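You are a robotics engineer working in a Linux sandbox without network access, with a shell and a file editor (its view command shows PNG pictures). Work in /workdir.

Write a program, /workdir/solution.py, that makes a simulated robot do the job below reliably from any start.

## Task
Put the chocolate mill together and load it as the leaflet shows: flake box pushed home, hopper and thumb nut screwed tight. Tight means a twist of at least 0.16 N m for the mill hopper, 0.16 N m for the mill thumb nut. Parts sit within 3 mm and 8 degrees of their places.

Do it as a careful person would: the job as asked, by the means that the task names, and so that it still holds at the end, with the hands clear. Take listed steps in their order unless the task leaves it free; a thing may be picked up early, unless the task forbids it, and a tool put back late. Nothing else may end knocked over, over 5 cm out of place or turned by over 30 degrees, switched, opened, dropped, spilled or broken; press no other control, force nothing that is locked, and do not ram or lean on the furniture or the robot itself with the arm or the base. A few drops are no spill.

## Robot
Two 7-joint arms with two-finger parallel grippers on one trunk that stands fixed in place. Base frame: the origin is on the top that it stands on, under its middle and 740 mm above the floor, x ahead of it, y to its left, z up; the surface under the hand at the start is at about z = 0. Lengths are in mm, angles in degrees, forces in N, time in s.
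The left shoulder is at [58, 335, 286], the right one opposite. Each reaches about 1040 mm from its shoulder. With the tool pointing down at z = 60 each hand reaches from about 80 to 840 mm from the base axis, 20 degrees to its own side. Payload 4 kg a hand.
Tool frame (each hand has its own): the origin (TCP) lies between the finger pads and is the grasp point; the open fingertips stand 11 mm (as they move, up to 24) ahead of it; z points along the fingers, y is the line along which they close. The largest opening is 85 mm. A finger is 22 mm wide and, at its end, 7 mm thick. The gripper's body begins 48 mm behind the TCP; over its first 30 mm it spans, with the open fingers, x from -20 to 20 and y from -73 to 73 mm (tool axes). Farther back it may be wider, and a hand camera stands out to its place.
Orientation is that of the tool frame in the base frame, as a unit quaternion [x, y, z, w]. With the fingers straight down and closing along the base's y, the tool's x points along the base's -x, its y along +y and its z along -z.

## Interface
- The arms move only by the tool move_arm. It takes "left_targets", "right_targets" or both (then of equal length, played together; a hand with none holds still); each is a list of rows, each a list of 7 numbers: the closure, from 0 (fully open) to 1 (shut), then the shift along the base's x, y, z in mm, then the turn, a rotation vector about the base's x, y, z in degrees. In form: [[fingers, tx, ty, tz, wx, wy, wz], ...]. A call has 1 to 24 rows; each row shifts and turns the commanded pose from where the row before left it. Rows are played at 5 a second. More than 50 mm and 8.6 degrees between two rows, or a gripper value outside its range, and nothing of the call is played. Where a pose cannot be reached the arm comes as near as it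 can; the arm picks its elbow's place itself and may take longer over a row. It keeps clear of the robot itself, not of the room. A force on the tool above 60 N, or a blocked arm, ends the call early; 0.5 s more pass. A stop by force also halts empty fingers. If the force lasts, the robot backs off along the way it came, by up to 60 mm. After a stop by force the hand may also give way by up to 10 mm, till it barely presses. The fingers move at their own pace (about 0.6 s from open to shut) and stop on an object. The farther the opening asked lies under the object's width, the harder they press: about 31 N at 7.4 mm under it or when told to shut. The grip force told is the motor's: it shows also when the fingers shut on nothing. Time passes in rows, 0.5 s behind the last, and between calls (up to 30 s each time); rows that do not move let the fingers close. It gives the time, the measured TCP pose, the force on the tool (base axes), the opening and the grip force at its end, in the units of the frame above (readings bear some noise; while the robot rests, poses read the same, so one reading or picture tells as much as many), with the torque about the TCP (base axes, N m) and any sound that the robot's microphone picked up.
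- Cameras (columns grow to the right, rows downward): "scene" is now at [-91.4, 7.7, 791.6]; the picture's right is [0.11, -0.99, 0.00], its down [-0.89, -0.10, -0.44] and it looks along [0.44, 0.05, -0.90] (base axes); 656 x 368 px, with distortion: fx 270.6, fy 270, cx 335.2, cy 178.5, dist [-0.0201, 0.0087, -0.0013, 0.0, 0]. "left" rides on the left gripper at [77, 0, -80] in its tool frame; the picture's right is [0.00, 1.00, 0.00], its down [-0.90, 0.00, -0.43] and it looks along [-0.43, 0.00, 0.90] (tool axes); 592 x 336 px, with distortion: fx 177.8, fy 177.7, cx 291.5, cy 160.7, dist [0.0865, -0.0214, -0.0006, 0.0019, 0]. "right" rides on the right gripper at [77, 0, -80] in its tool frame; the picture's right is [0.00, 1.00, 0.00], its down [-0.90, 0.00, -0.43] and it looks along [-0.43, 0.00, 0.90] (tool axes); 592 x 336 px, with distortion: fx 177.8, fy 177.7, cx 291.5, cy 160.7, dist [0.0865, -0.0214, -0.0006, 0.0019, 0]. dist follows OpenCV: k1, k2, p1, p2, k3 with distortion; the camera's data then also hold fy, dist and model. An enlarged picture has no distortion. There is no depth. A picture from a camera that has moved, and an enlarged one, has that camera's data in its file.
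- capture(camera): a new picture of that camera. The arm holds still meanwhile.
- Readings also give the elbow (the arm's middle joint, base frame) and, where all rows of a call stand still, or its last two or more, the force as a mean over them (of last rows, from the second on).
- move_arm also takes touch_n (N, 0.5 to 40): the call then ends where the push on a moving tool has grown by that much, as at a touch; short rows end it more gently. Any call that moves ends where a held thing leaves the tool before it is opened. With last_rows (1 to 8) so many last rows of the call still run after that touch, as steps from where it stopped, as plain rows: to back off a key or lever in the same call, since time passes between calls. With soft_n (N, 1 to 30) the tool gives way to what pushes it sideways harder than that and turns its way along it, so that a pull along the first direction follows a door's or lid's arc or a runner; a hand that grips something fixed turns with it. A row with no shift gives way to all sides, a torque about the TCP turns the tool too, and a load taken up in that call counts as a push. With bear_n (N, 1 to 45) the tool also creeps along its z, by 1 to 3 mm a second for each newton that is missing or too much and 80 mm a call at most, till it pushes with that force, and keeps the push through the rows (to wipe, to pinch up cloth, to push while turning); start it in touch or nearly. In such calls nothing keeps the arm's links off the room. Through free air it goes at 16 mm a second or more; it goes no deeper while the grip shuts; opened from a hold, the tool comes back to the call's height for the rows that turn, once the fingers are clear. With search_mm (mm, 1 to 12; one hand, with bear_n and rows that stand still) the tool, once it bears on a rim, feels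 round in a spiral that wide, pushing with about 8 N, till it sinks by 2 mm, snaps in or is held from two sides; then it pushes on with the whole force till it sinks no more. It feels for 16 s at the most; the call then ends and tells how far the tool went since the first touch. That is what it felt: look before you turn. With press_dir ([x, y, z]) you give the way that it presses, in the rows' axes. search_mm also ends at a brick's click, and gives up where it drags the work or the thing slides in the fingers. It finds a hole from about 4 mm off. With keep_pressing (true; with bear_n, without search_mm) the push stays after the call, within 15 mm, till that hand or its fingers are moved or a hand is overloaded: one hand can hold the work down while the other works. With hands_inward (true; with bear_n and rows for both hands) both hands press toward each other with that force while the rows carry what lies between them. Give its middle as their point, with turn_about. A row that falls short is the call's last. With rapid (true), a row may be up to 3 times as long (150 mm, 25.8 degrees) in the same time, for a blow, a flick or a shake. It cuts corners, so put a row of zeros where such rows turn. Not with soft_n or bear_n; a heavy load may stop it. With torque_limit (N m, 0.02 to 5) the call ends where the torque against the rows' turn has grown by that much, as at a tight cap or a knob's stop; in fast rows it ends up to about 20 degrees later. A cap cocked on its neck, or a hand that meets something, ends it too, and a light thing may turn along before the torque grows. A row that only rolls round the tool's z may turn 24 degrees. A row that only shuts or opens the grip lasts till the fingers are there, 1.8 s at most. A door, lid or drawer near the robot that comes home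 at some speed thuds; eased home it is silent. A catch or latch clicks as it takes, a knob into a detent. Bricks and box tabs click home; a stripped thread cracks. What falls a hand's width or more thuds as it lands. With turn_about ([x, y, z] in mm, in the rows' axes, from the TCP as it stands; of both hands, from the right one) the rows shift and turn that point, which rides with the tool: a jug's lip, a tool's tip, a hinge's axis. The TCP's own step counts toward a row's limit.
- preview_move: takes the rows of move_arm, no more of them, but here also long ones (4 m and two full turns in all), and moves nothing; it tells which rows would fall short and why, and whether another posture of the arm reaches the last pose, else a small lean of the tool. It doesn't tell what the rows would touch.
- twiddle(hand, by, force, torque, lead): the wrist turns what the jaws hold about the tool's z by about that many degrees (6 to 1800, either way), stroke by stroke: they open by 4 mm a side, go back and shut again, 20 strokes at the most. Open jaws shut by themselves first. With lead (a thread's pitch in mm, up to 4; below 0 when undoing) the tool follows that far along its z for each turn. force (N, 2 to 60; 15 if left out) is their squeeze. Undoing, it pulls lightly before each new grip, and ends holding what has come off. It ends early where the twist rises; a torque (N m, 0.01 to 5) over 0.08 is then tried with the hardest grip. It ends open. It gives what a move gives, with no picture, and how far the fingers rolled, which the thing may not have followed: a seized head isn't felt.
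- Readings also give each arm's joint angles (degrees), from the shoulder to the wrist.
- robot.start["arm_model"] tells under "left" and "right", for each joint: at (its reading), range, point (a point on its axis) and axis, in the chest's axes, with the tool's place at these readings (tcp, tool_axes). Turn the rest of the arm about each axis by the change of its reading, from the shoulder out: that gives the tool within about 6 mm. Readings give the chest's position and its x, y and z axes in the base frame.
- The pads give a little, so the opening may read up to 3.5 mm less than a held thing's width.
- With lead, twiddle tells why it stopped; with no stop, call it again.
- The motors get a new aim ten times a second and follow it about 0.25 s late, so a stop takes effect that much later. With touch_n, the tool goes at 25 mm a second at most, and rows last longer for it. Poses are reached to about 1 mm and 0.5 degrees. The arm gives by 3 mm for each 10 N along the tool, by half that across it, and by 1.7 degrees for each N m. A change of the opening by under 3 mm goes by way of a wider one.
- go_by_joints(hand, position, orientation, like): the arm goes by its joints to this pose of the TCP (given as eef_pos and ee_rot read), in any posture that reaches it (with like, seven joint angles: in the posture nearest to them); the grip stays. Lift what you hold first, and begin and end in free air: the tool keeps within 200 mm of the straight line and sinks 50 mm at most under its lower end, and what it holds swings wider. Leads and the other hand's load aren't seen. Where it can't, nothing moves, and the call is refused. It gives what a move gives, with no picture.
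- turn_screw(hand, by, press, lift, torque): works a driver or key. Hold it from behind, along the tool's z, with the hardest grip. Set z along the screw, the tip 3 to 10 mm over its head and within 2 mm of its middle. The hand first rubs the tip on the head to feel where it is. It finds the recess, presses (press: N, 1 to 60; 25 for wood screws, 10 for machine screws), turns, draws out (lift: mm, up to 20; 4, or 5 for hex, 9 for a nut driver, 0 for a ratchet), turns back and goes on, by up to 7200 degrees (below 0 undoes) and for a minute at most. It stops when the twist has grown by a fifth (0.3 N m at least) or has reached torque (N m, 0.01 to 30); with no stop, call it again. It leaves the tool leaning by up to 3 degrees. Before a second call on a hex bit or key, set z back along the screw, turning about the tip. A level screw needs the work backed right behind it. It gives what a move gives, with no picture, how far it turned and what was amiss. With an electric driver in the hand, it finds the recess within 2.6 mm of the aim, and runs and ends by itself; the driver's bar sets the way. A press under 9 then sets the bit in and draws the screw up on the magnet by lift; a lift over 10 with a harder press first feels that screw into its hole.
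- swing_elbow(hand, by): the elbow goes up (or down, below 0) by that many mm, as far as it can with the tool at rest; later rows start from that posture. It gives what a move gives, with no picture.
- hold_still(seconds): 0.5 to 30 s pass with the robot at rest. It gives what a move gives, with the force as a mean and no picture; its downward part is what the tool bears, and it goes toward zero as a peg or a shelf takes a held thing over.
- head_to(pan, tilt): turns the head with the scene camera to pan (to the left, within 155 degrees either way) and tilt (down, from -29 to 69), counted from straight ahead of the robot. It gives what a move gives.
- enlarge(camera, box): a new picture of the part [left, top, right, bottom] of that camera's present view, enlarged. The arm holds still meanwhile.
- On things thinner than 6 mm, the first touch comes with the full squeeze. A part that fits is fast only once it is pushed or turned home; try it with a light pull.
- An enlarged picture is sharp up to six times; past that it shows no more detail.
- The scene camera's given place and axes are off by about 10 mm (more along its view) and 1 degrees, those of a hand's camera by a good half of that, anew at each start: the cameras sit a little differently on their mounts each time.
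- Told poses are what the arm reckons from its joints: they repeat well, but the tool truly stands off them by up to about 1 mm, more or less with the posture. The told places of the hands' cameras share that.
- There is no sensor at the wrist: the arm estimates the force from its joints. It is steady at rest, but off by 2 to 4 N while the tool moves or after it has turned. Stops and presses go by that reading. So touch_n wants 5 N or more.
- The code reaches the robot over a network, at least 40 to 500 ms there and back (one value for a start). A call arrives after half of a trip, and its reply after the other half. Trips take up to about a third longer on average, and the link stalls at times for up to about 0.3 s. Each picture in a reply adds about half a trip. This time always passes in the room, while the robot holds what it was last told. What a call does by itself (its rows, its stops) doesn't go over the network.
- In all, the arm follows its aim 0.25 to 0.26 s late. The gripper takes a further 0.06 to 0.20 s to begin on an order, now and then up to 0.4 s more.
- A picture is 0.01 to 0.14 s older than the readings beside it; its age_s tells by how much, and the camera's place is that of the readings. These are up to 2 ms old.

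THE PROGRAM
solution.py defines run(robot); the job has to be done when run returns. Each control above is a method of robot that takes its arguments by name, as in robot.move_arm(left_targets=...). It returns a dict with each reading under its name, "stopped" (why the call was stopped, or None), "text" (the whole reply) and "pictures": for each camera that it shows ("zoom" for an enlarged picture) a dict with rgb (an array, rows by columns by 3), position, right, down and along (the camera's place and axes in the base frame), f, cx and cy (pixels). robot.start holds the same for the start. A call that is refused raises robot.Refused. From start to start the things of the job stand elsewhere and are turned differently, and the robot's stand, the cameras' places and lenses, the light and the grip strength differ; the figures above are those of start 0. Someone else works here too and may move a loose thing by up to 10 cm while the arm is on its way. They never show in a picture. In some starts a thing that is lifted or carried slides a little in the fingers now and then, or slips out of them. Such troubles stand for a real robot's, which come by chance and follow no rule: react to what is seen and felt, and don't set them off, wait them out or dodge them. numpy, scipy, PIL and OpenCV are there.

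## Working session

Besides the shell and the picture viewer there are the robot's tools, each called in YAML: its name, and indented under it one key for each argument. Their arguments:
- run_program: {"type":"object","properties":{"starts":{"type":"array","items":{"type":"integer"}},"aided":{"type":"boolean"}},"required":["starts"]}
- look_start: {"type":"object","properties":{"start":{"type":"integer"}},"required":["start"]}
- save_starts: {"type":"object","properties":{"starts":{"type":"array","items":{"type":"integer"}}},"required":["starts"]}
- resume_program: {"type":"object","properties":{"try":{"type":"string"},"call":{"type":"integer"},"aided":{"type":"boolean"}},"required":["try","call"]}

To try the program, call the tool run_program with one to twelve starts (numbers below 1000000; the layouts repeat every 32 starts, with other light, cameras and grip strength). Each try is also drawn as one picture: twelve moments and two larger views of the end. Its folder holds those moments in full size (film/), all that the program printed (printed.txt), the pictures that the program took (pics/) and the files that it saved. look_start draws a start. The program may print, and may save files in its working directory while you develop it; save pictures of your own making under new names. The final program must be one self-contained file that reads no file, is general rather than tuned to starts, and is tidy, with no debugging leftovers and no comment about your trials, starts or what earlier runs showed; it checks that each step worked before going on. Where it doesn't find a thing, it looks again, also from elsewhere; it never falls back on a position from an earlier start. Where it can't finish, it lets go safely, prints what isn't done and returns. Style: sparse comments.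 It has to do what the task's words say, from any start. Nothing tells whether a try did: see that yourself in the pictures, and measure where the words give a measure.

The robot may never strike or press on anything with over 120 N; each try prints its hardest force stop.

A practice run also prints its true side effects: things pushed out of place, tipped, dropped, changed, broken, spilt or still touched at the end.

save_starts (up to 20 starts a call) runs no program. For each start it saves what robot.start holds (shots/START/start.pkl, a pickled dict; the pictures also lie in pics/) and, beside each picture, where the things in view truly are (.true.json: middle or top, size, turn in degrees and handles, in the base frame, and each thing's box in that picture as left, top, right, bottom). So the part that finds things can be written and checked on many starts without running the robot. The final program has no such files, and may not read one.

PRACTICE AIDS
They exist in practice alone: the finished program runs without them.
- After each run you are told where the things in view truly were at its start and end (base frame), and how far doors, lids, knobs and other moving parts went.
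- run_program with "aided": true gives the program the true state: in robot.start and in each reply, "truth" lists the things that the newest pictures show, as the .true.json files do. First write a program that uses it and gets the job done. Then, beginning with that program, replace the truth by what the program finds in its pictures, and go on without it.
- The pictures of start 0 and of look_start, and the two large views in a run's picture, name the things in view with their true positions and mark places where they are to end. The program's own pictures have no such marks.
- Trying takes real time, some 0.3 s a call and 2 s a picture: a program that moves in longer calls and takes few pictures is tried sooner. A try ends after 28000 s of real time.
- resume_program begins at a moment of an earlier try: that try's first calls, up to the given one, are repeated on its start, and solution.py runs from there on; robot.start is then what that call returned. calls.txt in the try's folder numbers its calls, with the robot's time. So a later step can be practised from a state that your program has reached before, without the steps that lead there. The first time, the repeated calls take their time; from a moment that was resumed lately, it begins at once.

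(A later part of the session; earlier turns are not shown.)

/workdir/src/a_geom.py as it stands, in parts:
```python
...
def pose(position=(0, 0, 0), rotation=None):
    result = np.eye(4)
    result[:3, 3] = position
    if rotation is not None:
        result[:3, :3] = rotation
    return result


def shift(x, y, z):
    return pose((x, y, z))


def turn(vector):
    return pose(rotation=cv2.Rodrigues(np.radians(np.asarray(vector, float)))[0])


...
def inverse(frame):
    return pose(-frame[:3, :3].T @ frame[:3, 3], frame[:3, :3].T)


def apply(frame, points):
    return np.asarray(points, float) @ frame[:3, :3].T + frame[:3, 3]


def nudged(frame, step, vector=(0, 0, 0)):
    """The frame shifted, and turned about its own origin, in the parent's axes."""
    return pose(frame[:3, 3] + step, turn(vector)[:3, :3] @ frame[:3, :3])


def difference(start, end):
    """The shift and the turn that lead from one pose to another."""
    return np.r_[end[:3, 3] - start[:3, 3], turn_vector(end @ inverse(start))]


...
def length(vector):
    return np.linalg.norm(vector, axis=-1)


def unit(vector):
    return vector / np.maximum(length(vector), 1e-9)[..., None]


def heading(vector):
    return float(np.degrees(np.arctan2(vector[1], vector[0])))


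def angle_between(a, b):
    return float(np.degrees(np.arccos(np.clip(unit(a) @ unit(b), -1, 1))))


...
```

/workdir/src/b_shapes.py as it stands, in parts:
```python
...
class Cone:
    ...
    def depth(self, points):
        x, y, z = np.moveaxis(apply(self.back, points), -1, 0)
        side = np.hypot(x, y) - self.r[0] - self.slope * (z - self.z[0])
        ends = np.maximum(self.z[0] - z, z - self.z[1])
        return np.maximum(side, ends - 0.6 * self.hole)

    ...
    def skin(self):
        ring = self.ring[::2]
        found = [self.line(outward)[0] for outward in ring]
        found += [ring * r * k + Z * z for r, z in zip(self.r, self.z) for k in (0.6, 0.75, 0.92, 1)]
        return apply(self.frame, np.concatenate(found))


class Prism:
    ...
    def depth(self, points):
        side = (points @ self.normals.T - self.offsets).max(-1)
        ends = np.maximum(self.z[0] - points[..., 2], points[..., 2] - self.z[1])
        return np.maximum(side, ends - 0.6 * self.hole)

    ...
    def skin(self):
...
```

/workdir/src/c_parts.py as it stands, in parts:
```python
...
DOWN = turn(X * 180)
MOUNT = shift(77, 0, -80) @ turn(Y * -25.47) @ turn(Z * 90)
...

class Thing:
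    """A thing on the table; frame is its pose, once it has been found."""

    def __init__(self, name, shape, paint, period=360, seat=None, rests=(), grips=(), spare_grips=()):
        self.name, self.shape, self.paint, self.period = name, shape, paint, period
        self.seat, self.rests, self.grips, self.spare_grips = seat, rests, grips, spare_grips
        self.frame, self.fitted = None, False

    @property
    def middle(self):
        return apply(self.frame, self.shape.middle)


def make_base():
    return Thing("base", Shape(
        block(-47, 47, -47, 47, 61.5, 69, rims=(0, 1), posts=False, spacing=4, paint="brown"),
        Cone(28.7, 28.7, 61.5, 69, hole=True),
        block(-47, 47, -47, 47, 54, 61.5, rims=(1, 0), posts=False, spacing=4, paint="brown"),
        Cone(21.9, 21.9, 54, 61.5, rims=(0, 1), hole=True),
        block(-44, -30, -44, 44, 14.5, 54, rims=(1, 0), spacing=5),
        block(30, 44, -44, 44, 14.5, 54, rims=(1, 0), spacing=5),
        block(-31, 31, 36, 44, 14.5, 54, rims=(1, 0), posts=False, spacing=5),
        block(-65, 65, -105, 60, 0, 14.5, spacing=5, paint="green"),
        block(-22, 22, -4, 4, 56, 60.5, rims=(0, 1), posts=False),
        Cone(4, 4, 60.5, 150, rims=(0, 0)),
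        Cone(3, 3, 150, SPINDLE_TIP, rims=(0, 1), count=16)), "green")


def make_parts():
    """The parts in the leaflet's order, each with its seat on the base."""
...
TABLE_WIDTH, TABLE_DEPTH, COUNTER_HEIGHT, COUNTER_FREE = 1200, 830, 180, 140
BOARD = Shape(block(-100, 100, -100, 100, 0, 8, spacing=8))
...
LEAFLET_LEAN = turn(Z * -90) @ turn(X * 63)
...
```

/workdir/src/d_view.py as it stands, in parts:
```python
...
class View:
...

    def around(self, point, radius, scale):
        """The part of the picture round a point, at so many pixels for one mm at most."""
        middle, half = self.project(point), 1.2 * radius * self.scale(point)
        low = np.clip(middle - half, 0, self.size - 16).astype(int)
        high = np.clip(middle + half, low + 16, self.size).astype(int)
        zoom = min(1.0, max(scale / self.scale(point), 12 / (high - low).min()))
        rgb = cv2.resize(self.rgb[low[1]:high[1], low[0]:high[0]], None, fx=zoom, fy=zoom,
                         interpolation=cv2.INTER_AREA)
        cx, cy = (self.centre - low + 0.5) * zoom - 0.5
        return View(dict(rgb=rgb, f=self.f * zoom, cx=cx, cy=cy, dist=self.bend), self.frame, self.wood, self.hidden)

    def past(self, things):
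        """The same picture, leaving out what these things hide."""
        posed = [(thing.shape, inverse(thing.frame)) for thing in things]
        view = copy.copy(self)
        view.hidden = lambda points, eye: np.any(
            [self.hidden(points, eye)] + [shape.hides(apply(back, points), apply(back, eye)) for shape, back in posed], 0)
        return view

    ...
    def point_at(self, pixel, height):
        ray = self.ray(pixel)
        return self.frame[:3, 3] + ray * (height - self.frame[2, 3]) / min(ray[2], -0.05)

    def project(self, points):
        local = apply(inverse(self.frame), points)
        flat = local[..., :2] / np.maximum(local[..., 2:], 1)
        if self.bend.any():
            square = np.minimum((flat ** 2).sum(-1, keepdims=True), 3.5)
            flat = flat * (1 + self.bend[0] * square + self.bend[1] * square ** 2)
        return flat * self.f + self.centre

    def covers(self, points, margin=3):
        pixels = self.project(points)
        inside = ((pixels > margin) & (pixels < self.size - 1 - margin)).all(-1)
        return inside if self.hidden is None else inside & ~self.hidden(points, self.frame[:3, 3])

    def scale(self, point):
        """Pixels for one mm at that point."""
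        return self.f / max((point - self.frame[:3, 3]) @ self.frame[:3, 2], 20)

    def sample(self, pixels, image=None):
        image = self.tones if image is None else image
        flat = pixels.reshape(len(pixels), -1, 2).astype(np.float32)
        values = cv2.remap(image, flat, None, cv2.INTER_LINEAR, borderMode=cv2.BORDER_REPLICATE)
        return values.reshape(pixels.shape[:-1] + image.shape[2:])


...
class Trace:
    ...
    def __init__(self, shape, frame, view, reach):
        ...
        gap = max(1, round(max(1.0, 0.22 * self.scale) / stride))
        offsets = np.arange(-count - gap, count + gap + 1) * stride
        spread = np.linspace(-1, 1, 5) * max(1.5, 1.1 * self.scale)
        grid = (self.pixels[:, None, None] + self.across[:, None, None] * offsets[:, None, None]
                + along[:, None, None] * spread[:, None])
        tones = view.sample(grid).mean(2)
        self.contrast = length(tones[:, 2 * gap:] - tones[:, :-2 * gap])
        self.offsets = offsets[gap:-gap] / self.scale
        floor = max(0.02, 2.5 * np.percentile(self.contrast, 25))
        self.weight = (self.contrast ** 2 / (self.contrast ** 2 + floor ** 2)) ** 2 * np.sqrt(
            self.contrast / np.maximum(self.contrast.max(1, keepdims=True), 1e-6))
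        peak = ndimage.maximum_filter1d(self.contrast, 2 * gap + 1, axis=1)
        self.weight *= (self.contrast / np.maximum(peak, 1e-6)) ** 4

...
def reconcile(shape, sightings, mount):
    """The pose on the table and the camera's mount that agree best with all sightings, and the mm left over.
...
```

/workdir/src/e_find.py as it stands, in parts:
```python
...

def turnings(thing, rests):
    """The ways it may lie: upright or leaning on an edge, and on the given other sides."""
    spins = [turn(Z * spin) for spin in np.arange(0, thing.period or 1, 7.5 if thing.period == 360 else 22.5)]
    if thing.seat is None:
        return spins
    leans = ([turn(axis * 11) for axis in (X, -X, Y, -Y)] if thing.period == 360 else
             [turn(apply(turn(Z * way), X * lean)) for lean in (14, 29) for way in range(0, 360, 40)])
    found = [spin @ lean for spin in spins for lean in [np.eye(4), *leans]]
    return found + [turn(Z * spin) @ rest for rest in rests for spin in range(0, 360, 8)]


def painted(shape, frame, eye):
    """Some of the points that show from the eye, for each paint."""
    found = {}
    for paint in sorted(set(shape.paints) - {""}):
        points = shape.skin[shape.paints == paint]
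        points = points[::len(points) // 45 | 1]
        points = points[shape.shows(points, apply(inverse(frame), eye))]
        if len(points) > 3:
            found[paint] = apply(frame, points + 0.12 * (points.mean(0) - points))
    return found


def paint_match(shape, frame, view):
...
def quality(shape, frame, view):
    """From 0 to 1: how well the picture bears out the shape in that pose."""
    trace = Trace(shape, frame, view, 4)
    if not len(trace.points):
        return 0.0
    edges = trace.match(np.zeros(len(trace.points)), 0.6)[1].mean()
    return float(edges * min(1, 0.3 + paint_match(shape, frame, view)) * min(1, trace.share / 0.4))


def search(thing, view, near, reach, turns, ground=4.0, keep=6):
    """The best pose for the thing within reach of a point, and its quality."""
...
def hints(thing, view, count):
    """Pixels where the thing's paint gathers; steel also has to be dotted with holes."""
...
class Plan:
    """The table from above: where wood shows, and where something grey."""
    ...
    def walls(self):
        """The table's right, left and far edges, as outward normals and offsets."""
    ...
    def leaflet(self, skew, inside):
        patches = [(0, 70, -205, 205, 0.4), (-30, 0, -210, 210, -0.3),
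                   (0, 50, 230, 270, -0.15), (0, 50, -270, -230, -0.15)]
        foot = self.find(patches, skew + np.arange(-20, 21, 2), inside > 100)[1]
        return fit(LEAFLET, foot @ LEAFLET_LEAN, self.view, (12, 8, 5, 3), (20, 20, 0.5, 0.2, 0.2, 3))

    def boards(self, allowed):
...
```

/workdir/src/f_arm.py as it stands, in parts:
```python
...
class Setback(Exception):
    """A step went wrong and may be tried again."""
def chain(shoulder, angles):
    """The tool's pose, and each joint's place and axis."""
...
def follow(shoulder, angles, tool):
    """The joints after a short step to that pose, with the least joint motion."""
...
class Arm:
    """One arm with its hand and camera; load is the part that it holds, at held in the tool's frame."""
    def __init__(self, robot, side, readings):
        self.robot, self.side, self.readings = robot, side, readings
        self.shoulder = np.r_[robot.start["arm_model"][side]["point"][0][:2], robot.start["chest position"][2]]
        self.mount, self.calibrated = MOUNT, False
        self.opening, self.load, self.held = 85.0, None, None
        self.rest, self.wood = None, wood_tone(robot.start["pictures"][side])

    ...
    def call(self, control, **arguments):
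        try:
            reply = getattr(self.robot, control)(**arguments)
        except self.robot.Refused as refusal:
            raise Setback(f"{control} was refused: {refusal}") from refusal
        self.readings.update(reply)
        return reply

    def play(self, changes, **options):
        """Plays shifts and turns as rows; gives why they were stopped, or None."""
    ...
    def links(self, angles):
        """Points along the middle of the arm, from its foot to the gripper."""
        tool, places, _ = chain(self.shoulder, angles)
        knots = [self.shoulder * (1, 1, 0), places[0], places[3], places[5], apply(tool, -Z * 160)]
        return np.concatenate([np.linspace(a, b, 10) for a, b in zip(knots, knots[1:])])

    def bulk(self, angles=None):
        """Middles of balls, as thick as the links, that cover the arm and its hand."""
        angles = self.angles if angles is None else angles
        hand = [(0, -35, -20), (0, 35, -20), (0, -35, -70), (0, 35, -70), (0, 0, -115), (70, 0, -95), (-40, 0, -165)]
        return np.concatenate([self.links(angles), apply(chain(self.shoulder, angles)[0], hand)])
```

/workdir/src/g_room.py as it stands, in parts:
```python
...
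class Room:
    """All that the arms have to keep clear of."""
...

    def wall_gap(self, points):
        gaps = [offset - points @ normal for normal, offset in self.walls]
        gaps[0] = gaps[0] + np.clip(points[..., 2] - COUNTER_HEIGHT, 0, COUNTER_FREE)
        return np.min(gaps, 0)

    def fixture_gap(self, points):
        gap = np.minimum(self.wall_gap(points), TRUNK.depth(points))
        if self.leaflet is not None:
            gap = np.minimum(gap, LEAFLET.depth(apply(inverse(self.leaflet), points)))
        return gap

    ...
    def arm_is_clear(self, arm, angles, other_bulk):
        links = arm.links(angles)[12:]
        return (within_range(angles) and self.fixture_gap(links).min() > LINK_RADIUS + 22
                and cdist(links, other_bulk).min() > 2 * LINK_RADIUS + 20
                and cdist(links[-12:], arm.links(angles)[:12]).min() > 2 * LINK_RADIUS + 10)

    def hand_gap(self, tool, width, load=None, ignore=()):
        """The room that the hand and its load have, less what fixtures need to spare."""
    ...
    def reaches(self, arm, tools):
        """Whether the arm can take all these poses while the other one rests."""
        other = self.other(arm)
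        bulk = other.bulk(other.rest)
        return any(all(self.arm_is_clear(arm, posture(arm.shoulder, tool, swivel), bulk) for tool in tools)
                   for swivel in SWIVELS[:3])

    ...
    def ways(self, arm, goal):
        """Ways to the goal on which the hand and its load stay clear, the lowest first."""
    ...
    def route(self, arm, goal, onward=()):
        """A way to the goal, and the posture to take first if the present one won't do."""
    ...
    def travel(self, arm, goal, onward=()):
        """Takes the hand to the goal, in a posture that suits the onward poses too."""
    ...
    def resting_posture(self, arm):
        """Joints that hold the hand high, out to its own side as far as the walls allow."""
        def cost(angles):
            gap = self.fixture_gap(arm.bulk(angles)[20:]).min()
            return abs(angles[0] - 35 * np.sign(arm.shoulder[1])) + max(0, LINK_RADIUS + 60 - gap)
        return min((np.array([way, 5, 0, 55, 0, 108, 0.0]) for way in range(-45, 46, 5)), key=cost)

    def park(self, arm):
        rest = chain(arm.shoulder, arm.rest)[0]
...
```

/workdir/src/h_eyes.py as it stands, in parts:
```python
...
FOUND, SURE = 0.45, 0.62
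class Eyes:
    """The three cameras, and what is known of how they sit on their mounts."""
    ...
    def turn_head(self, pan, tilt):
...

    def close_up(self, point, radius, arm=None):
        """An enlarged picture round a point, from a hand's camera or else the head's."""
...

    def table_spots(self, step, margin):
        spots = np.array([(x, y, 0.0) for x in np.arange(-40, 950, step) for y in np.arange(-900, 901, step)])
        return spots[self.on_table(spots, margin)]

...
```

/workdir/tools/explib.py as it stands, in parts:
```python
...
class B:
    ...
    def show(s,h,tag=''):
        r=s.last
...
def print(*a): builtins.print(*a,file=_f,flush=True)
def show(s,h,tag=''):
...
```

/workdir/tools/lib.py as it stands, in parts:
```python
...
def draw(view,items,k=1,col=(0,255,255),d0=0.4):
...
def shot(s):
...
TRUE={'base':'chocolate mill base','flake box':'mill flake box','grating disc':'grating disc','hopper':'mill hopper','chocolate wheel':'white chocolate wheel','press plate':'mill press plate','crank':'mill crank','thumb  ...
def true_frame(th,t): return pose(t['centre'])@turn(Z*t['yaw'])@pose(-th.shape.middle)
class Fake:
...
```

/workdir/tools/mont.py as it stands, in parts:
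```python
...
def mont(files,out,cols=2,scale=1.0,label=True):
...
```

```bash
cd /workdir && cat > tools/ed.py <<'E'
def sub(f,a,b,n=1):
    f='/workdir/src/'+f if '/' not in f else f
    s=open(f).read(); assert a in s,(f,a); open(f,'w').write(s.replace(a,b) if n==0 else s.replace(a,b,n))
def cut(f,a,b,new):
    f='/workdir/src/'+f if '/' not in f else f
    s=open(f).read(); i=s.index(a); j=len(s) if b is None else s.index(b,i+1); open(f,'w').write(s[:i]+new+s[j:])
E
python3 - <<'E'
exec(open('/workdir/tools/ed.py').read())
cut('h_eyes.py','    def table_spots',None,'''    def map_table(self):
        room, plan = self.room, Plan(self.view(self.lenses["scene"]))
        room.walls = plan.walls()
        room.leaflet = plan.leaflet(heading(room.walls[2][0]), room.wall_gap(plan.points))
        room.boards = plan.boards(room.on_table(plan.points, 100) & room.on_table(plan.points + 90 * room.walls[2][0]))

    def tiles(self, arm=None):
        """Enlarged pictures that between them cover what a camera sees of the table."""
        wide = self.view(self.lenses[arm.side if arm else "scene"], arm)
        spots, views = self.room.table_spots(40, 60), []
        spots = spots[wide.covers(spots, 12)]
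        if arm:
            spots = spots[length(spots[:, :2] - (arm.tool[:2, 3] + arm.shoulder[:2]) / 2) < 380]
        while len(spots) and len(views) < 12:
            corner = spots[np.argmax(spots[:, 1] - 0.2 * spots[:, 0])]
            offsets = (wide.project(spots) - wide.project(corner)) / wide.scale(corner)
            near = spots[(np.abs(offsets) < (560, 310)).all(1)]
            views.append(self.close_up((near.min(0) + near.max(0)) / 2, 190, arm))
            pixels = views[-1].project(spots)
            covered = ((pixels > 25) & (pixels < views[-1].size - 25)).all(1)
            spots = spots[~covered & (length(spots - corner) > 1)]
        return views

    def pin_down(self, thing, view, near, reach):
        """Searches for the thing as it usually lies, then on its other sides."""
        found = search(thing, view, near, reach, turnings(thing))
        if found[1] < SURE + 0.1 and thing.rests:
            rests = [turn(Z * spin) @ rest for rest in thing.rests for spin in range(0, 360, 8)]
            fallen = search(thing, view, near, reach, rests)
            if fallen[1] > found[1] + 0.06:
                found = fallen
        note("pin", thing.name, P(found[0]), found[1]); keep("pin", thing, view, near=near, reach=reach, found=found)  #D
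        return found

    def is_vacant(self, thing, point):
        return all(other.shape.depth(apply(inverse(other.frame), point)) > 6
                   and length(other.middle - point) > 0.6 * other.shape.radius for other in self.room.besides(thing))

    def find(self, thing, views, arm=None):
        """Looks for the thing in wide pictures and makes sure in a close one."""
        shape, leads = thing.shape, []
        spot = shape.skin[shape.paints == thing.paint].mean(0)
        reach = length(spot - shape.middle) + 0.5 * shape.radius
        upright = [turn(Z * spin) for spin in np.arange(0, thing.period or 1, 12 if thing.period == 360 else 45)]
        for view in views:
            points = [view.point_at(pixel, spot[2] + 4) for pixel in hints(thing, view, 40)]
            points = [p for p in points if self.room.on_table(p) and view.covers(p) and self.is_vacant(thing, p)]
            leads += [(search(thing, view, p, reach, upright, keep=1)[1], p) for p in points[:4]]
        leads.sort(key=lambda lead: -lead[0])
        note("leads", thing.name, [(round(q, 2), p[:2].round().tolist()) for q, p in leads[:5]])  #D
        best, tried = (None, FOUND), []
        for _, point in leads:
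            if len(tried) < 3 and best[1] < SURE and all(length(point - other) > 25 for other in tried):
                tried.append(point)
                view = self.close_up(point, reach + shape.radius, arm)
                best = max(best, self.pin_down(thing, view, point, reach), key=lambda found: found[1])
        thing.frame = best[0]
        return thing.frame is not None

    def align_head(self, base):
        """Corrects the head camera's place by the base, which the hands have measured."""
        view = self.close_up(base.middle, base.shape.radius + 15)
        frame, score = search(base, view, base.middle, 50, [pose(rotation=base.frame[:3, :3])], 0)
        frame = fit(base.shape, frame, view, (2, 1, 0.7, 0.5), (30, 30, 20, 1, 1, 2))
        note("align head", difference(base.frame, frame), score); keep("head", base, view)  #D
        if score > FOUND:
            self.head_error = self.head_error @ inverse(view.frame) @ base.frame @ inverse(frame) @ view.frame

    def inspect(self, arm, thing):
        """From well above: the thing's pose, and those of the things and boards beside it."""
        room, around = self.room, self.close_up(thing.middle, 130, arm)
        room.boards = [fit(BOARD, board, around, (4, 2.5, 1.5, 1), (6, 6, 0.3, 0.1, 0.1, 2))
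                       if length(board[:3, 3] - thing.middle) < 200 else board for board in room.boards]
        for other in room.besides(thing):
            if other.is_loose and length(other.middle - thing.middle) < 130:
                frame, score = search(other, around, other.middle, 15, [pose(rotation=other.frame[:3, :3])])
                other.frame = frame if score > SURE else other.frame
        view = self.close_up(thing.middle, thing.shape.radius + 20, arm)
        frame, score = self.pin_down(thing, view, thing.middle, 20)
        if score > SURE:
            thing.frame = frame
        elif not self.find(thing, [around], arm):
            raise Setback("it is no longer where it was")

    def measure(self, arm, thing):
        """From near by: the exact pose of a thing that lies about where it is expected."""
        view = self.close_up(thing.middle, thing.shape.radius + 6, arm).past(self.room.besides(thing, 220))
        start = thing.frame
        for _ in range(2):
            frame = settle(thing.shape, fit(thing.shape, start, view, (2.5, 1.5, 1, 0.6), (8, 8, 5, 4, 4, 6)), view)
            score = quality(thing.shape, frame, view)
            note("measure", thing.name, P(frame), difference(thing.frame, frame), score); keep("measure", thing, view, found=frame)  #D
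            if score > SURE:
                thing.frame = frame
                return
            start = self.pin_down(thing, view, thing.middle, 25)[0]
        thing.frame = None
        raise Setback(f"the {thing.name} is not where it was")

    def check_load(self, arm):
        """Sees how the part sits in the fingers."""
        part, home = arm.load, arm.tool @ arm.held
        view = self.close_up(apply(home, part.shape.middle), part.shape.radius + 5, arm)
        frame = fit(part.shape, home, view, (2.5, 1.5, 1, 0.6, 0.35, 0.25), (6, 6, 6, 6, 6, 6))
        score = quality(part.shape, frame, view)
        note("load", part.name, difference(arm.held, inverse(arm.tool) @ frame), score); keep("load", part, view, found=frame, home=home, tool=arm.tool)  #D
        frame = fit(part.shape, frame, view, (0.6, 0.35, 0.25), (3, 3, 0.05, 0.05, 0.05, 3), home)
        note("load tight", difference(arm.held, inverse(arm.tool) @ frame), quality(part.shape, frame, view))  #D
        arm.held = inverse(arm.tool) @ frame
        part.frame = frame


''')
cut('e_find.py','def turnings','def painted','''def turnings(thing):
    """The ways it may stand: upright, or leaning on an edge."""
    spins = [turn(Z * spin) for spin in np.arange(0, thing.period or 1, 7.5 if thing.period == 360 else 22.5)]
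    if thing.seat is None:
        return spins
    leans = ([turn(axis * 11) for axis in (X, -X, Y, -Y)] if thing.period == 360 else
             [turn(apply(turn(Z * way), X * lean)) for lean in (14, 29) for way in range(0, 360, 40)])
    return [spin @ lean for spin in spins for lean in [np.eye(4), *leans]]


def levelled(frame):
    """The frame with its z set upright."""
    return nudged(frame, 0, unit(np.cross(frame[:3, 2], Z)) * angle_between(frame[:3, 2], Z))


def settle(shape, frame, view):
    """Slides a pose along the line of sight till it rests on the table or a board, and fits it there."""
    flat = angle_between(frame[:3, 2], Z) < 3.2
    for blur in (0.8, 0.5, 0.35):
        frame = levelled(frame) if flat else frame
        foot, sight = apply(frame, shape.skin)[:, 2].min(), apply(frame, shape.middle) - view.frame[:3, 3]
        if foot < BOARD.high[2] + 5:
            frame = nudged(frame, sight / sight[2] * (BOARD.high[2] * (foot > BOARD.middle[2]) - foot))
        frame = fit(shape, frame, view, [blur], (5, 5, 0.03, *[0.01 if flat else 3] * 2, 5))
    return frame


''')
sub('g_room.py','''    def wall_gap(self, points):''','''    def besides(self, thing, reach=np.inf):
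        """The other things whose place is known, within reach of this one."""
        return [other for other in self.things if other is not thing and other.frame is not None
                and (reach == np.inf or length(other.middle - thing.middle) < reach)]

    def on_table(self, points, margin=25):
        """Whether a loose part could lie there."""
        sheet, (ahead, far) = apply(LEAFLET_LEAN @ inverse(self.leaflet), points), self.walls[2]
        behind = (sheet[..., 0] > -5) & (np.abs(sheet[..., 1]) < 215)
        inside = np.minimum(self.wall_gap(points), points @ ahead + TABLE_DEPTH - far)
        return (inside > margin) & (points[..., 0] > -90) & ~behind

    def table_spots(self, step, margin):
        spots = np.array([(x, y, 0.0) for x in np.arange(-40, 950, step) for y in np.arange(-900, 901, step)])
        return spots[self.on_table(spots, margin)]

    def wall_gap(self, points):''')
cut('c_parts.py','class Thing:','def make_base','''class Thing:
    """A thing on the table; frame is its pose, once it has been found."""

    def __init__(self, name, shape, paint, period=360, seat=None, rests=(), grips=(), spare_grips=()):
        self.name, self.shape, self.paint, self.period = name, shape, paint, period
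        self.seat, self.rests, self.grips, self.spare_grips = seat, rests, grips, spare_grips
        self.frame, self.fitted = None, False

    @property
    def middle(self):
        return apply(self.frame, self.shape.middle)

    @property
    def is_loose(self):
        return self.seat is not None and not self.fitted


''')
sub('f_arm.py','''        self.readings.update(reply)
''','''        self.readings.update(reply)
        if self.load:
            self.load.frame = self.tool @ self.held
''')
E
cat > src/i_job.py <<'E'
# ---------------------------------------------------------------- handling

HOVER, OVERVIEW, CARRY_FOOT, TOUCH = 50, 150, 75, 7


def facing(point, way):
    """The tool pointing down at a point, its camera toward that heading."""
    return pose(point) @ turn(Z * way) @ DOWN


class Worker:
    """Finds things, picks them up and puts them down."""

    def __init__(self, robot):
        readings = dict(robot.start)
        self.arms = [Arm(robot, side, readings) for side in ("left", "right")]
        self.base, self.parts = make_base(), make_parts()
        self.room = Room(self.arms, [self.base, *self.parts])
        self.eyes = Eyes(robot, self.room)

    def get_ready(self):
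        room, eyes, base = self.room, self.eyes, self.base
        eyes.map_table()
        for arm in sorted(self.arms, key=lambda arm: -abs(arm.tool[1, 3])):
            arm.rest = room.resting_posture(arm)
            room.park(arm)
        wide = eyes.turn_head(0.4 * heading(room.table_spots(40, 60).mean(0)), 64)
        eyes.map_table()
        note("walls", [round(w[1]) for w in room.walls], [b[:2, 3] for b in room.boards])  #D
        if not eyes.find(base, [wide]):
            self.look_for(base)
        for arm in self.arms:
            self.calibrate(arm)
            room.park(arm)
        eyes.align_head(base)
        eyes.map_table()
        self.look_for(*self.parts)

    def calibrate(self, arm):
        """Finds how the camera sits on the hand, by looking at the base from three sides."""
        room, base, sightings = self.room, self.base, []
        outward = heading(base.frame[:3, 3] - arm.shoulder)
        for roll, back, height in ((0, 90, 280), (-80, 0, 200), (80, 0, 200)):
            tools = [facing(apply(base.frame, Z * height), outward + way) @ shift(-back * side, 0, 0)
                     for side in (1, -1, 0) for way in sorted(range(-150, 151, 10), key=lambda way: abs(way - roll))]
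            tool = next((t for t in tools if room.hand_gap(t, 85) > 15 and room.reaches(arm, [t])), None)
            if tool is None:
                raise Setback(f"the {arm.side} hand can't look at the base")
            room.travel(arm, tool)
            view = self.eyes.close_up(apply(base.frame, (0, -22, 45)), 125, arm)
            frame, score = search(base, view, base.middle, 45, [pose(rotation=base.frame[:3, :3])], 0)
            frame = fit(base.shape, frame, view, (3, 2, 1.5, 1, 0.6, 0.4), (30, 30, 30, 3, 3, 5))
            note("calib", arm.side, P(frame), score, quality(base.shape, frame, view)); keep("calib", base, view, found=frame, tool=arm.tool, side=arm.side)  #D
            base.frame = shift(*frame[:2, 3], 0) @ turn(Z * heading(frame[:3, 0]))
            sightings.append((arm.tool, view, frame))
        base.frame, arm.mount, miss = reconcile(base.shape, sightings, arm.mount)
        note("mount", arm.side, difference(MOUNT, arm.mount), P(base.frame), miss)  #D

    def look_for(self, *things):
        """Looks with the head, and with each hand's camera for what is still missing."""
        for arm in (None, *self.arms):
            missing = [thing for thing in things if thing.frame is None]
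            views = self.eyes.tiles(arm) if missing else []
            for thing in sorted(missing, key=lambda thing: -thing.shape.radius):
                self.eyes.find(thing, views, arm)


def run(robot):
    w = Worker(robot)
    w.get_ready()
    for t in w.room.things: note("RESULT", t.name, P(t.frame))
E
cat > tmp/t.py <<'E'
exec(open('tools/lib.py').read())
for s in range(16):
    st,tr=shot(s); w=Worker(Fake(st)); t=time.time(); room,eyes=w.room,w.eyes
    eyes.map_table()
    out=[]
    for arm in w.arms:
        arm.rest=room.resting_posture(arm)
        try: way,ang=room.route(arm,chain(arm.shoulder,arm.rest)[0]); out.append((arm.rest[0],len(way),ang))
        except Setback as e: out.append((arm.rest[0],e))
    v=eyes.view(st['pictures']['scene']); eyes.close_up=lambda *a:v
    eyes.find(w.base,[v]); T=true_frame(w.base,tr[TRUE['base']])
    print(s,[int(x[1]) for x in room.walls],out,None if w.base.frame is None else difference(T,w.base.frame),round(time.time()-t,1))
E
cat >> tools/lib.py <<'E'
QUIET=False
def note(*a):
    if not QUIET: print(*(f'{v:.2f}' if isinstance(v,float) else v for v in a))
def P(T): return 'None' if T is None else f"{T[:3,3]} yaw {heading(T[:3,0]):.1f} tilt {angle_between(T[:3,2],Z):.1f}"
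def keep(*a,**k): pass
E
python3 tmp/t.py
```

```text
leads base [(0.24, [140.0, -7.0]), (0.24, [223.0, -3.0]), (0.24, [205.0, 66.0]), (0.24, [233.0, -92.0])]
pin base [210.41  -3.63  -2.22] yaw -47.3 tilt 0.8 0.31
pin base [210.41  -3.62  -2.22] yaw -47.3 tilt 0.8 0.31
pin base [206.6   -5.25   2.75] yaw 132.5 tilt 1.0 0.26
0 [585, 610, 735] [(np.float64(20.0), 26, None), (np.float64(-35.0), 27, None)] None 4.3
leads base [(0.27, [249.0, 41.0]), (0.27, [273.0, -22.0]), (0.27, [201.0, -63.0])]
pin base [263.99 -19.15 -14.78] yaw 126.4 tilt 0.8 0.36
pin base [264.   -19.14 -14.8 ] yaw 126.4 tilt 0.8 0.36
pin base [263.99 -19.15 -14.79] yaw 126.4 tilt 0.8 0.36
1 [565, 595, 655] [(np.float64(20.0), 26, None), (np.float64(-35.0), 27, None)] None 4.0
leads base [(0.29, [238.0, 90.0]), (0.29, [305.0, 148.0]), (0.09, [-3.0, -41.0]), (0.09, [46.0, -157.0])]
pin base [290.27 145.45 -12.  ] yaw 144.0 tilt 1.5 0.36
pin base [290.24 145.44 -11.97] yaw 144.0 tilt 1.5 0.36
pin base [  69.08 -110.54   25.54] yaw 37.7 tilt 1.1 0.11
2 [290, 870, 535] [(np.float64(35.0), 19, None), (np.float64(30.0), 19, None)] None 4.3
leads base [(0.34, [306.0, -122.0]), (0.34, [299.0, -91.0]), (0.34, [316.0, -13.0])]
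pin base [359.   -81.42  -9.76] yaw 8.9 tilt 1.1 0.36
pin base [359.03 -81.42  -9.81] yaw 8.9 tilt 1.1 0.36
pin base [359.01 -81.42  -9.78] yaw 8.9 tilt 1.1 0.36
3 [700, 470, 755] [(np.float64(0.0), 23, None), (np.float64(-35.0), 27, None)] None 3.8
leads base [(0.26, [167.0, 214.0]), (0.26, [196.0, 99.0]), (0.26, [235.0, 180.0]), (0.09, [257.0, -230.0])]
pin base [216.79 171.54   4.16] yaw 175.7 tilt 0.7 0.34
pin base [216.79 171.54   4.16] yaw 175.7 tilt 0.7 0.34
pin base [216.78 171.54   4.17] yaw 175.7 tilt 0.7 0.34
4 [480, 705, 655] [(np.float64(35.0), 19, None), (np.float64(-25.0), 26, None)] None 4.0
leads base [(0.27, [285.0, -38.0]), (0.27, [209.0, -1.0]), (0.27, [263.0, -99.0]), (0.07, [9.0, -45.0])]
pin base [261.73 -38.94   4.05] yaw 148.7 tilt 2.0 0.35
pin base [261.75 -38.95   4.02] yaw 148.7 tilt 2.0 0.35
pin base [261.75 -38.95   4.02] yaw 148.7 tilt 2.0 0.35
5 [635, 530, 750] [(np.float64(5.0), 24, None), (np.float64(-35.0), 27, None)] None 4.0
leads base [(0.35, [355.0, -50.0]), (0.08, [-8.0, 36.0]), (0.05, [-16.0, -49.0])]
pin base [400.5  -69.    24.59] yaw 158.8 tilt 3.1 0.40
pin base [ 21.78 -24.61   0.97] yaw -90.0 tilt 1.7 0.09
pin base [22.47 10.86 -1.02] yaw -90.4 tilt 1.7 0.09
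6 [610, 575, 740] [(np.float64(15.0), 25, None), (np.float64(-35.0), 27, None)] None 3.8
leads base [(0.26, [255.0, -210.0]), (0.26, [190.0, -242.0]), (0.26, [201.0, -138.0]), (0.06, [4.0, 54.0])]
pin base [ 238.73 -204.63  -12.87] yaw 18.7 tilt 0.2 0.34
pin base [ 238.76 -204.65  -12.95] yaw 18.6 tilt 0.2 0.34
pin base [ 238.72 -204.62  -12.85] yaw 18.7 tilt 0.2 0.34
7 [715, 445, 585] [(np.float64(-10.0), Setback('the left arm finds no clear way')), (np.float64(-35.0), 19, None)] None 3.9
leads base [(0.25, [167.0, -140.0]), (0.25, [243.0, -51.0])]
pin base [ 241.61 -136.16  -24.54] yaw -28.7 tilt 0.7 0.25
pin base [ 241.62 -136.1   -24.64] yaw -28.7 tilt 0.7 0.25
8 [650, 495, 725] [(np.float64(0.0), 23, None), (np.float64(-35.0), 27, None)] None 2.6
leads base [(0.31, [150.0, -199.0]), (0.1, [14.0, 41.0])]
pin base [ 226.14 -205.92   -9.99] yaw 90.2 tilt 1.1 0.36
pin base [160.15  98.51  13.04] yaw -89.0 tilt 3.1 0.10
9 [730, 430, 590] [(np.float64(-10.0), 22, None), (np.float64(-35.0), 19, None)] None 2.6
leads base [(0.29, [150.0, 183.0]), (0.29, [233.0, 104.0]), (0.29, [235.0, 172.0]), (0.08, [-3.0, -33.0])]
pin base [218.53 163.21   1.33] yaw 77.6 tilt 0.5 0.38
pin base [218.53 163.21   1.34] yaw 77.6 tilt 0.5 0.38
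pin base [218.53 163.21   1.32] yaw 77.6 tilt 0.5 0.38
10 [365, 815, 635] [(np.float64(35.0), 19, None), (np.float64(-5.0), 24, None)] None 4.0
leads base [(0.26, [183.0, 221.0]), (0.26, [164.0, 118.0]), (0.26, [290.0, 97.0]), (0.07, [-4.0, -63.0])]
pin base [216.15 157.46   8.22] yaw 76.4 tilt 0.8 0.26
pin base [217.   157.05   9.48] yaw -103.5 tilt 0.6 0.32
pin base [216.15 157.47   8.2 ] yaw 76.4 tilt 0.8 0.26
11 [415, 780, 750] [(np.float64(35.0), 19, None), (np.float64(-10.0), 24, None)] None 4.0
leads base [(0.31, [337.0, 156.0]), (0.08, [15.0, -41.0]), (0.08, [227.0, -179.0])]
pin base [359.01 230.59 -14.41] yaw 176.9 tilt 0.9 0.33
pin base [144.11  33.82 -28.85] yaw -86.6 tilt 1.5 0.08
pin base [ 285.92 -100.61   15.53] yaw -20.1 tilt 3.4 0.10
12 [430, 735, 695] [(np.float64(35.0), 19, None), (np.float64(-15.0), 25, None)] None 3.5
leads base [(0.26, [222.0, -15.0]), (0.26, [162.0, 38.0]), (0.26, [166.0, -82.0]), (0.1, [-13.0, 56.0])]
pin base [207.47 -11.56   2.69] yaw 170.4 tilt 0.5 0.37
pin base [207.48 -11.57   2.67] yaw 170.4 tilt 0.5 0.37
pin base [207.47 -11.56   2.68] yaw 170.4 tilt 0.5 0.37
13 [660, 520, 735] [(np.float64(5.0), 24, None), (np.float64(-35.0), 19, None)] None 3.9
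leads base [(0.29, [209.0, -146.0]), (0.29, [213.0, -29.0]), (0.08, [1.0, -35.0]), (0.07, [-4.0, 49.0])]
pin base [259.08 -79.94 -10.02] yaw 164.8 tilt 1.1 0.37
pin base [254.12 -80.92  -6.03] yaw 74.2 tilt 2.8 0.37
pin base [26.65 27.28  8.89] yaw -90.9 tilt 0.3 0.09
14 [665, 505, 730] [(np.float64(5.0), 24, None), (np.float64(-35.0), 27, None)] None 3.8
leads base [(0.25, [251.0, -183.0]), (0.25, [325.0, -55.0]), (0.25, [234.0, -67.0]), (0.07, [2.0, -52.0])]
pin base [ 289.4  -106.75   -8.4 ] yaw -179.4 tilt 0.9 0.31
pin base [ 289.4  -106.75   -8.41] yaw -179.4 tilt 0.8 0.31
pin base [ 282.63 -111.84   -1.31] yaw 89.0 tilt 3.7 0.29
15 [635, 535, 690] [(np.float64(5.0), 24, None), (np.float64(-35.0), 27, None)] None 4.0
```

```bash
cd /workdir && cat > tmp/t2.py <<'E'
exec(open('tools/lib.py').read())
ims=[]
for s in (0,1,3,8):
    st,tr=shot(s); w=Worker(Fake(st)); room,eyes=w.room,w.eyes
    v=eyes.view(st['pictures']['scene']); T=true_frame(w.base,tr[TRUE['base']]); m=apply(T,w.base.shape.middle)
    F,q=search(w.base,v,m,60,turnings(w.base)); G,q2=search(w.base,v,m,60,[pose(rotation=T[:3,:3])])
    print(P(T),P(F),q,paint_match(w.base.shape,F,v),P(G),q2,paint_match(w.base.shape,G,v))
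    for p,pts in painted(w.base.shape,G,v.frame[:3,3]).items(): print(p,len(pts),np.median(v.sample(v.project(pts)),0))
    a=v.around(m,150,5); ims+=[draw(a,[(w.base.shape,F)],4,d0=1),draw(a,[(w.base.shape,G)],4,d0=1)]
mont(ims,'tmp/a.png',4)
E
python3 tmp/t2.py
```

```text
[218.94  -4.28   0.5 ] yaw 42.0 tilt 0.0 [203.    -2.65   8.78] yaw -137.0 tilt 0.8 0.29966627445048605 0.6015530824661255 [202.2   -2.32   9.87] yaw 42.8 tilt 0.9 0.2408493108974288 0.9045717120170593
brown 18 [-0.43  0.14 -0.1 ]
green 16 [-0.56 -0.3  -0.22]
[242.2  -26.77   0.5 ] yaw -54.0 tilt 0.0 [263.99 -19.15 -14.79] yaw 126.4 tilt 0.8 0.3633401656962279 0.7447234392166138 [262.33 -19.18 -12.17] yaw -53.7 tilt 0.7 0.26658517632025114 0.8785198330879211
brown 17 [-0.46  0.18 -0.08]
green 18 [-0.37 -0.32 -0.23]
[340.52 -66.22   0.5 ] yaw -171.0 tilt 0.0 [359.01 -81.42  -9.78] yaw 8.9 tilt 1.1 0.3645765184033194 0.7046260833740234 [358.86 -81.96 -10.34] yaw -171.6 tilt 0.6 0.3382950751743588 0.791741132736206
brown 19 [-0.4   0.12 -0.13]
green 18 [-0.5  -0.32 -0.21]
[ 235.44 -148.87    0.5 ] yaw 152.0 tilt 0.0 [ 241.68 -136.13  -24.77] yaw -28.6 tilt 0.7 0.25203798488952067 0.5628231763839722 [ 241.6  -134.13  -23.16] yaw 152.4 tilt 0.7 0.2509912434018268 0.7372596263885498
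brown 19 [-0.38  0.1  -0.13]
green 14 [-0.43 -0.25 -0.23]
```

View /workdir/tmp/a.png

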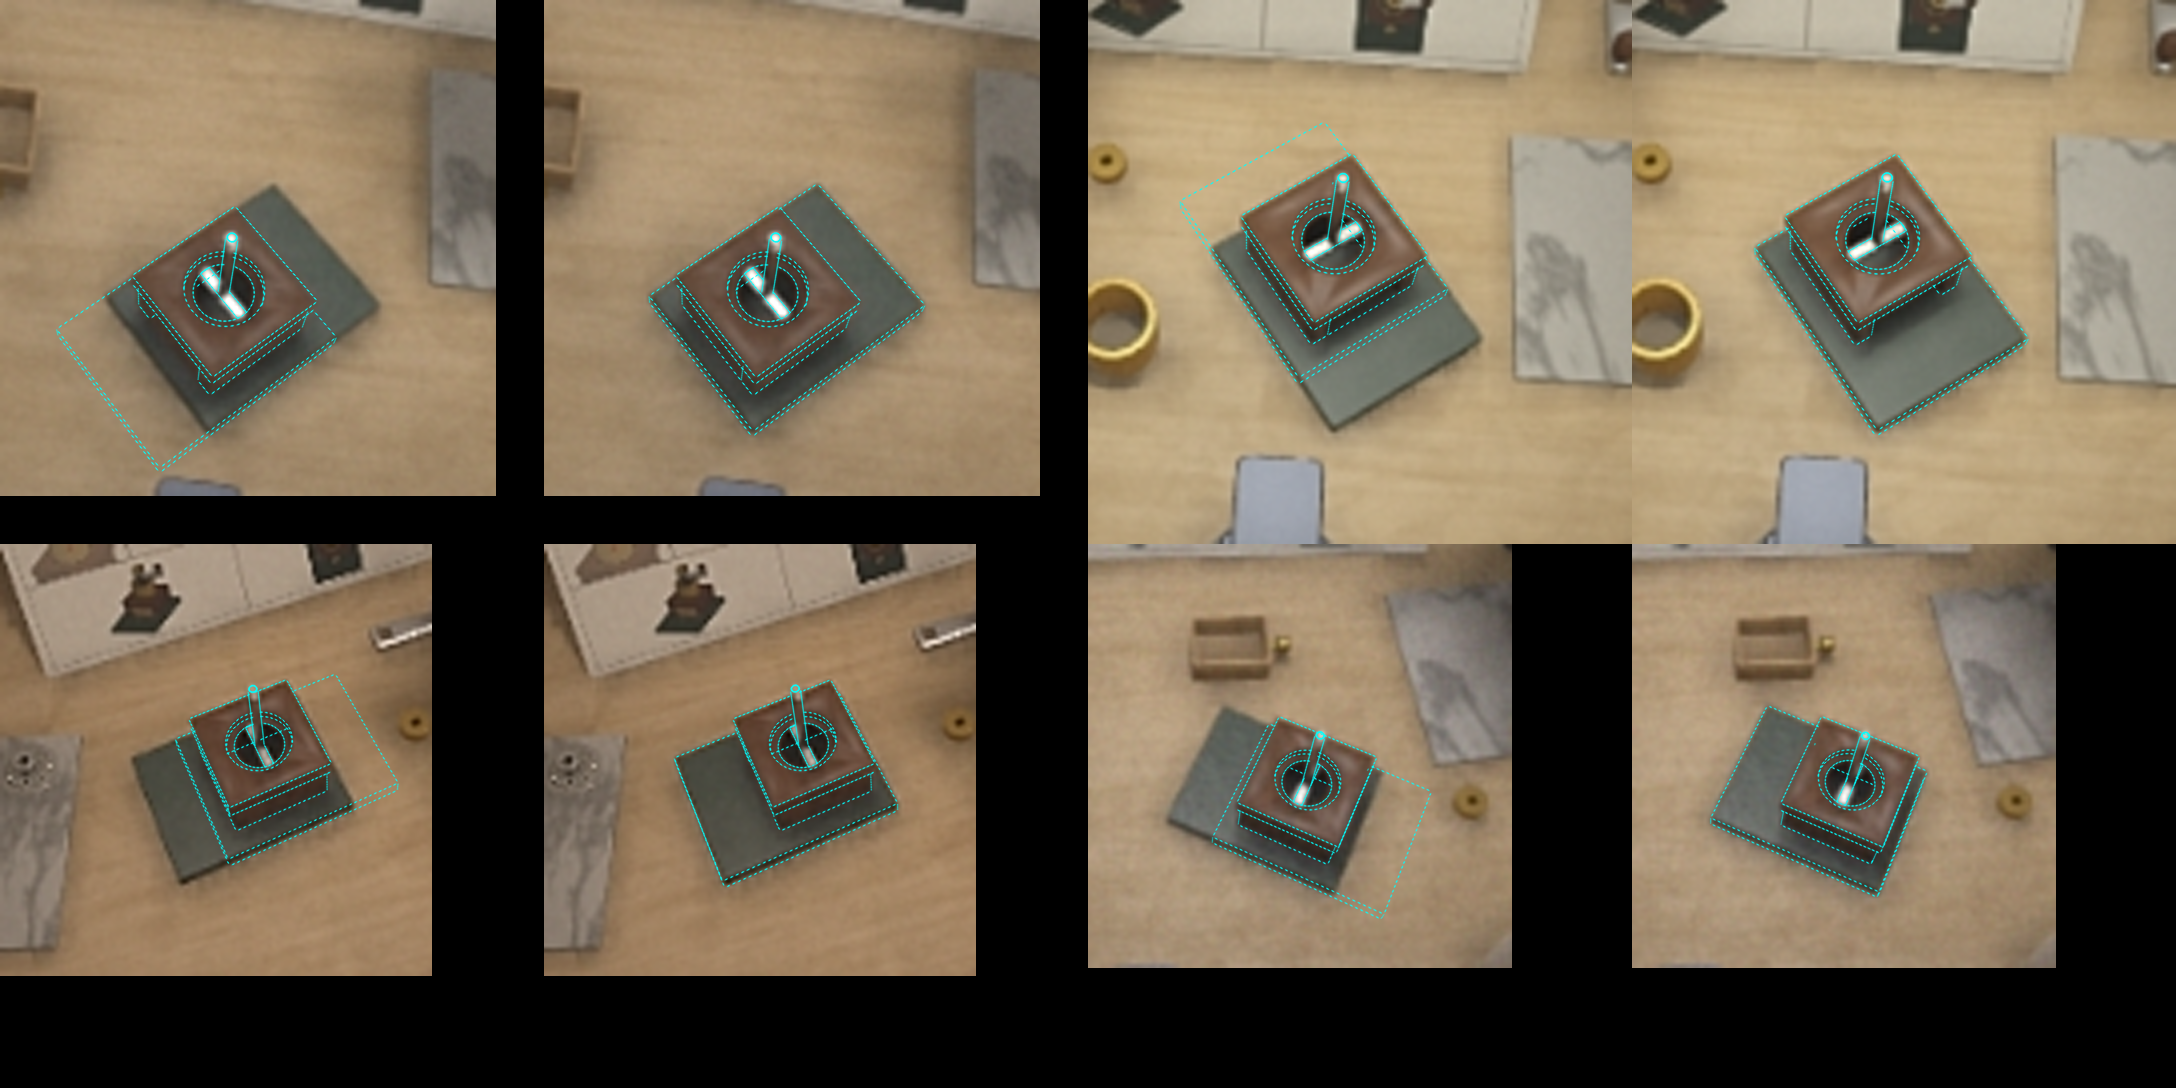

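```bash
cd /workdir && python3 - <<'E'
exec(open('/workdir/tools/ed.py').read())
sub('d_view.py','''    def around(self, point''','''    @functools.cached_property
    def grain(self):
        """The contrast that plain surfaces show."""
        smooth = cv2.blur(self.tones, (1, 4))
        return float(np.percentile(length(smooth[::2, 2::2] - smooth[::2, :-2:2]), 40))

    def around(self, point''')
sub('d_view.py','floor = max(0.02, 2.5 * np.percentile(self.contrast, 25))','floor = max(0.02, 2.2 * view.grain)')
sub('e_find.py','edges * min(1, 0.3 + paint_match(shape, frame, view))','edges * min(1, 0.2 + paint_match(shape, frame, view))')
E
python3 tmp/t.py | grep -v ^leads | awk '/^pin/{printf "%s ", $NF; next}{print}' | sed 's/np.float64//g'
cat > tmp/t2.py <<'E'
exec(open('tools/lib.py').read())
st,tr=shot(7); w=Worker(Fake(st)); room,eyes=w.room,w.eyes; eyes.map_table(); arm=w.arms[0]
arm.rest=room.resting_posture(arm); g=chain(arm.shoulder,arm.rest)[0]
for way in room.ways(arm,g):
    a=arm.angles
    for f in way:
        a=follow(arm.shoulder,a,f); print(a.round(),room.fixture_gap(arm.links(a)[12:]).min(),room.arm_is_clear(arm,a,w.arms[1].bulk()))
    break
E
python3 tmp/t2.py
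```

```text
0.75 0 [585, 610, 735] [((20.0), 26, None), ((-35.0), 27, None)] [-16.62   2.04   9.33   0.64   0.77   0.74] 2.7
0.72 1 [565, 595, 655] [((20.0), 26, None), ((-35.0), 27, None)] [ 21.16   7.49 -14.37   0.45  -0.52   0.23] 2.4
0.71 2 [290, 870, 535] [((35.0), 19, None), ((30.0), 19, None)] [ -2.42  -2.51 -11.48  -0.45  -1.25  -1.22] 2.6
0.73 3 [700, 470, 755] [((0.0), 23, None), ((-35.0), 27, None)] [ 18.67 -15.66 -10.71   0.05  -0.72  -0.44] 2.4
0.74 4 [480, 705, 655] [((35.0), 19, None), ((-25.0), 26, None)] [ 6.06 -3.92  6.5   0.42 -0.41 -0.38] 2.7
0.75 5 [635, 530, 750] [((5.0), 24, None), ((-35.0), 27, None)] [ 12.69  -4.66 -14.61  -0.23  -0.74  -0.04] 2.7
0.75 6 [610, 575, 740] [((15.0), 25, None), ((-35.0), 27, None)] [ -6.43 -10.91   0.4    0.    -1.06  -0.15] 2.4
0.68 7 [715, 445, 585] [((-10.0), Setback('the left arm finds no clear way')), ((-35.0), 19, None)] [  4.07  13.59 -11.82   0.22   0.14   0.54] 2.7
0.69 8 [650, 495, 725] [((0.0), 23, None), ((-35.0), 27, None)] [  6.75  14.48 -25.21   0.69   0.37   0.17] 2.2
0.73 9 [730, 430, 590] [((-10.0), 22, None), ((-35.0), 19, None)] [ 5.5  -1.4  -7.92 -0.06 -0.26 -0.43] 2.1
0.75 10 [365, 815, 635] [((35.0), 19, None), ((-5.0), 24, None)] [-6.69 11.03  0.77  0.58  0.29 -0.45] 2.6
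0.76 11 [415, 780, 750] [((35.0), 19, None), ((-10.0), 24, None)] [ -6.24 -19.59   8.42  -0.37   0.74  -0.61] 2.7
0.70 12 [430, 735, 695] [((35.0), 19, None), ((-15.0), 25, None)] [ 13.24   0.07 -14.87  -0.05  -0.28  -0.02] 2.4
0.75 13 [660, 520, 735] [((5.0), 24, None), ((-35.0), 19, None)] [-11.07  11.42   2.47   0.54   0.37  -0.59] 2.9
0.76 14 [665, 505, 730] [((5.0), 24, None), ((-35.0), 27, None)] [-3.99  7.92 -9.46  1.11  0.61 -0.03] 2.9
0.72 15 [635, 535, 690] [((5.0), 24, None), ((-35.0), 27, None)] [  2.47 -14.37 -10.58   0.08  -0.31  -1.1 ] 3.2
```

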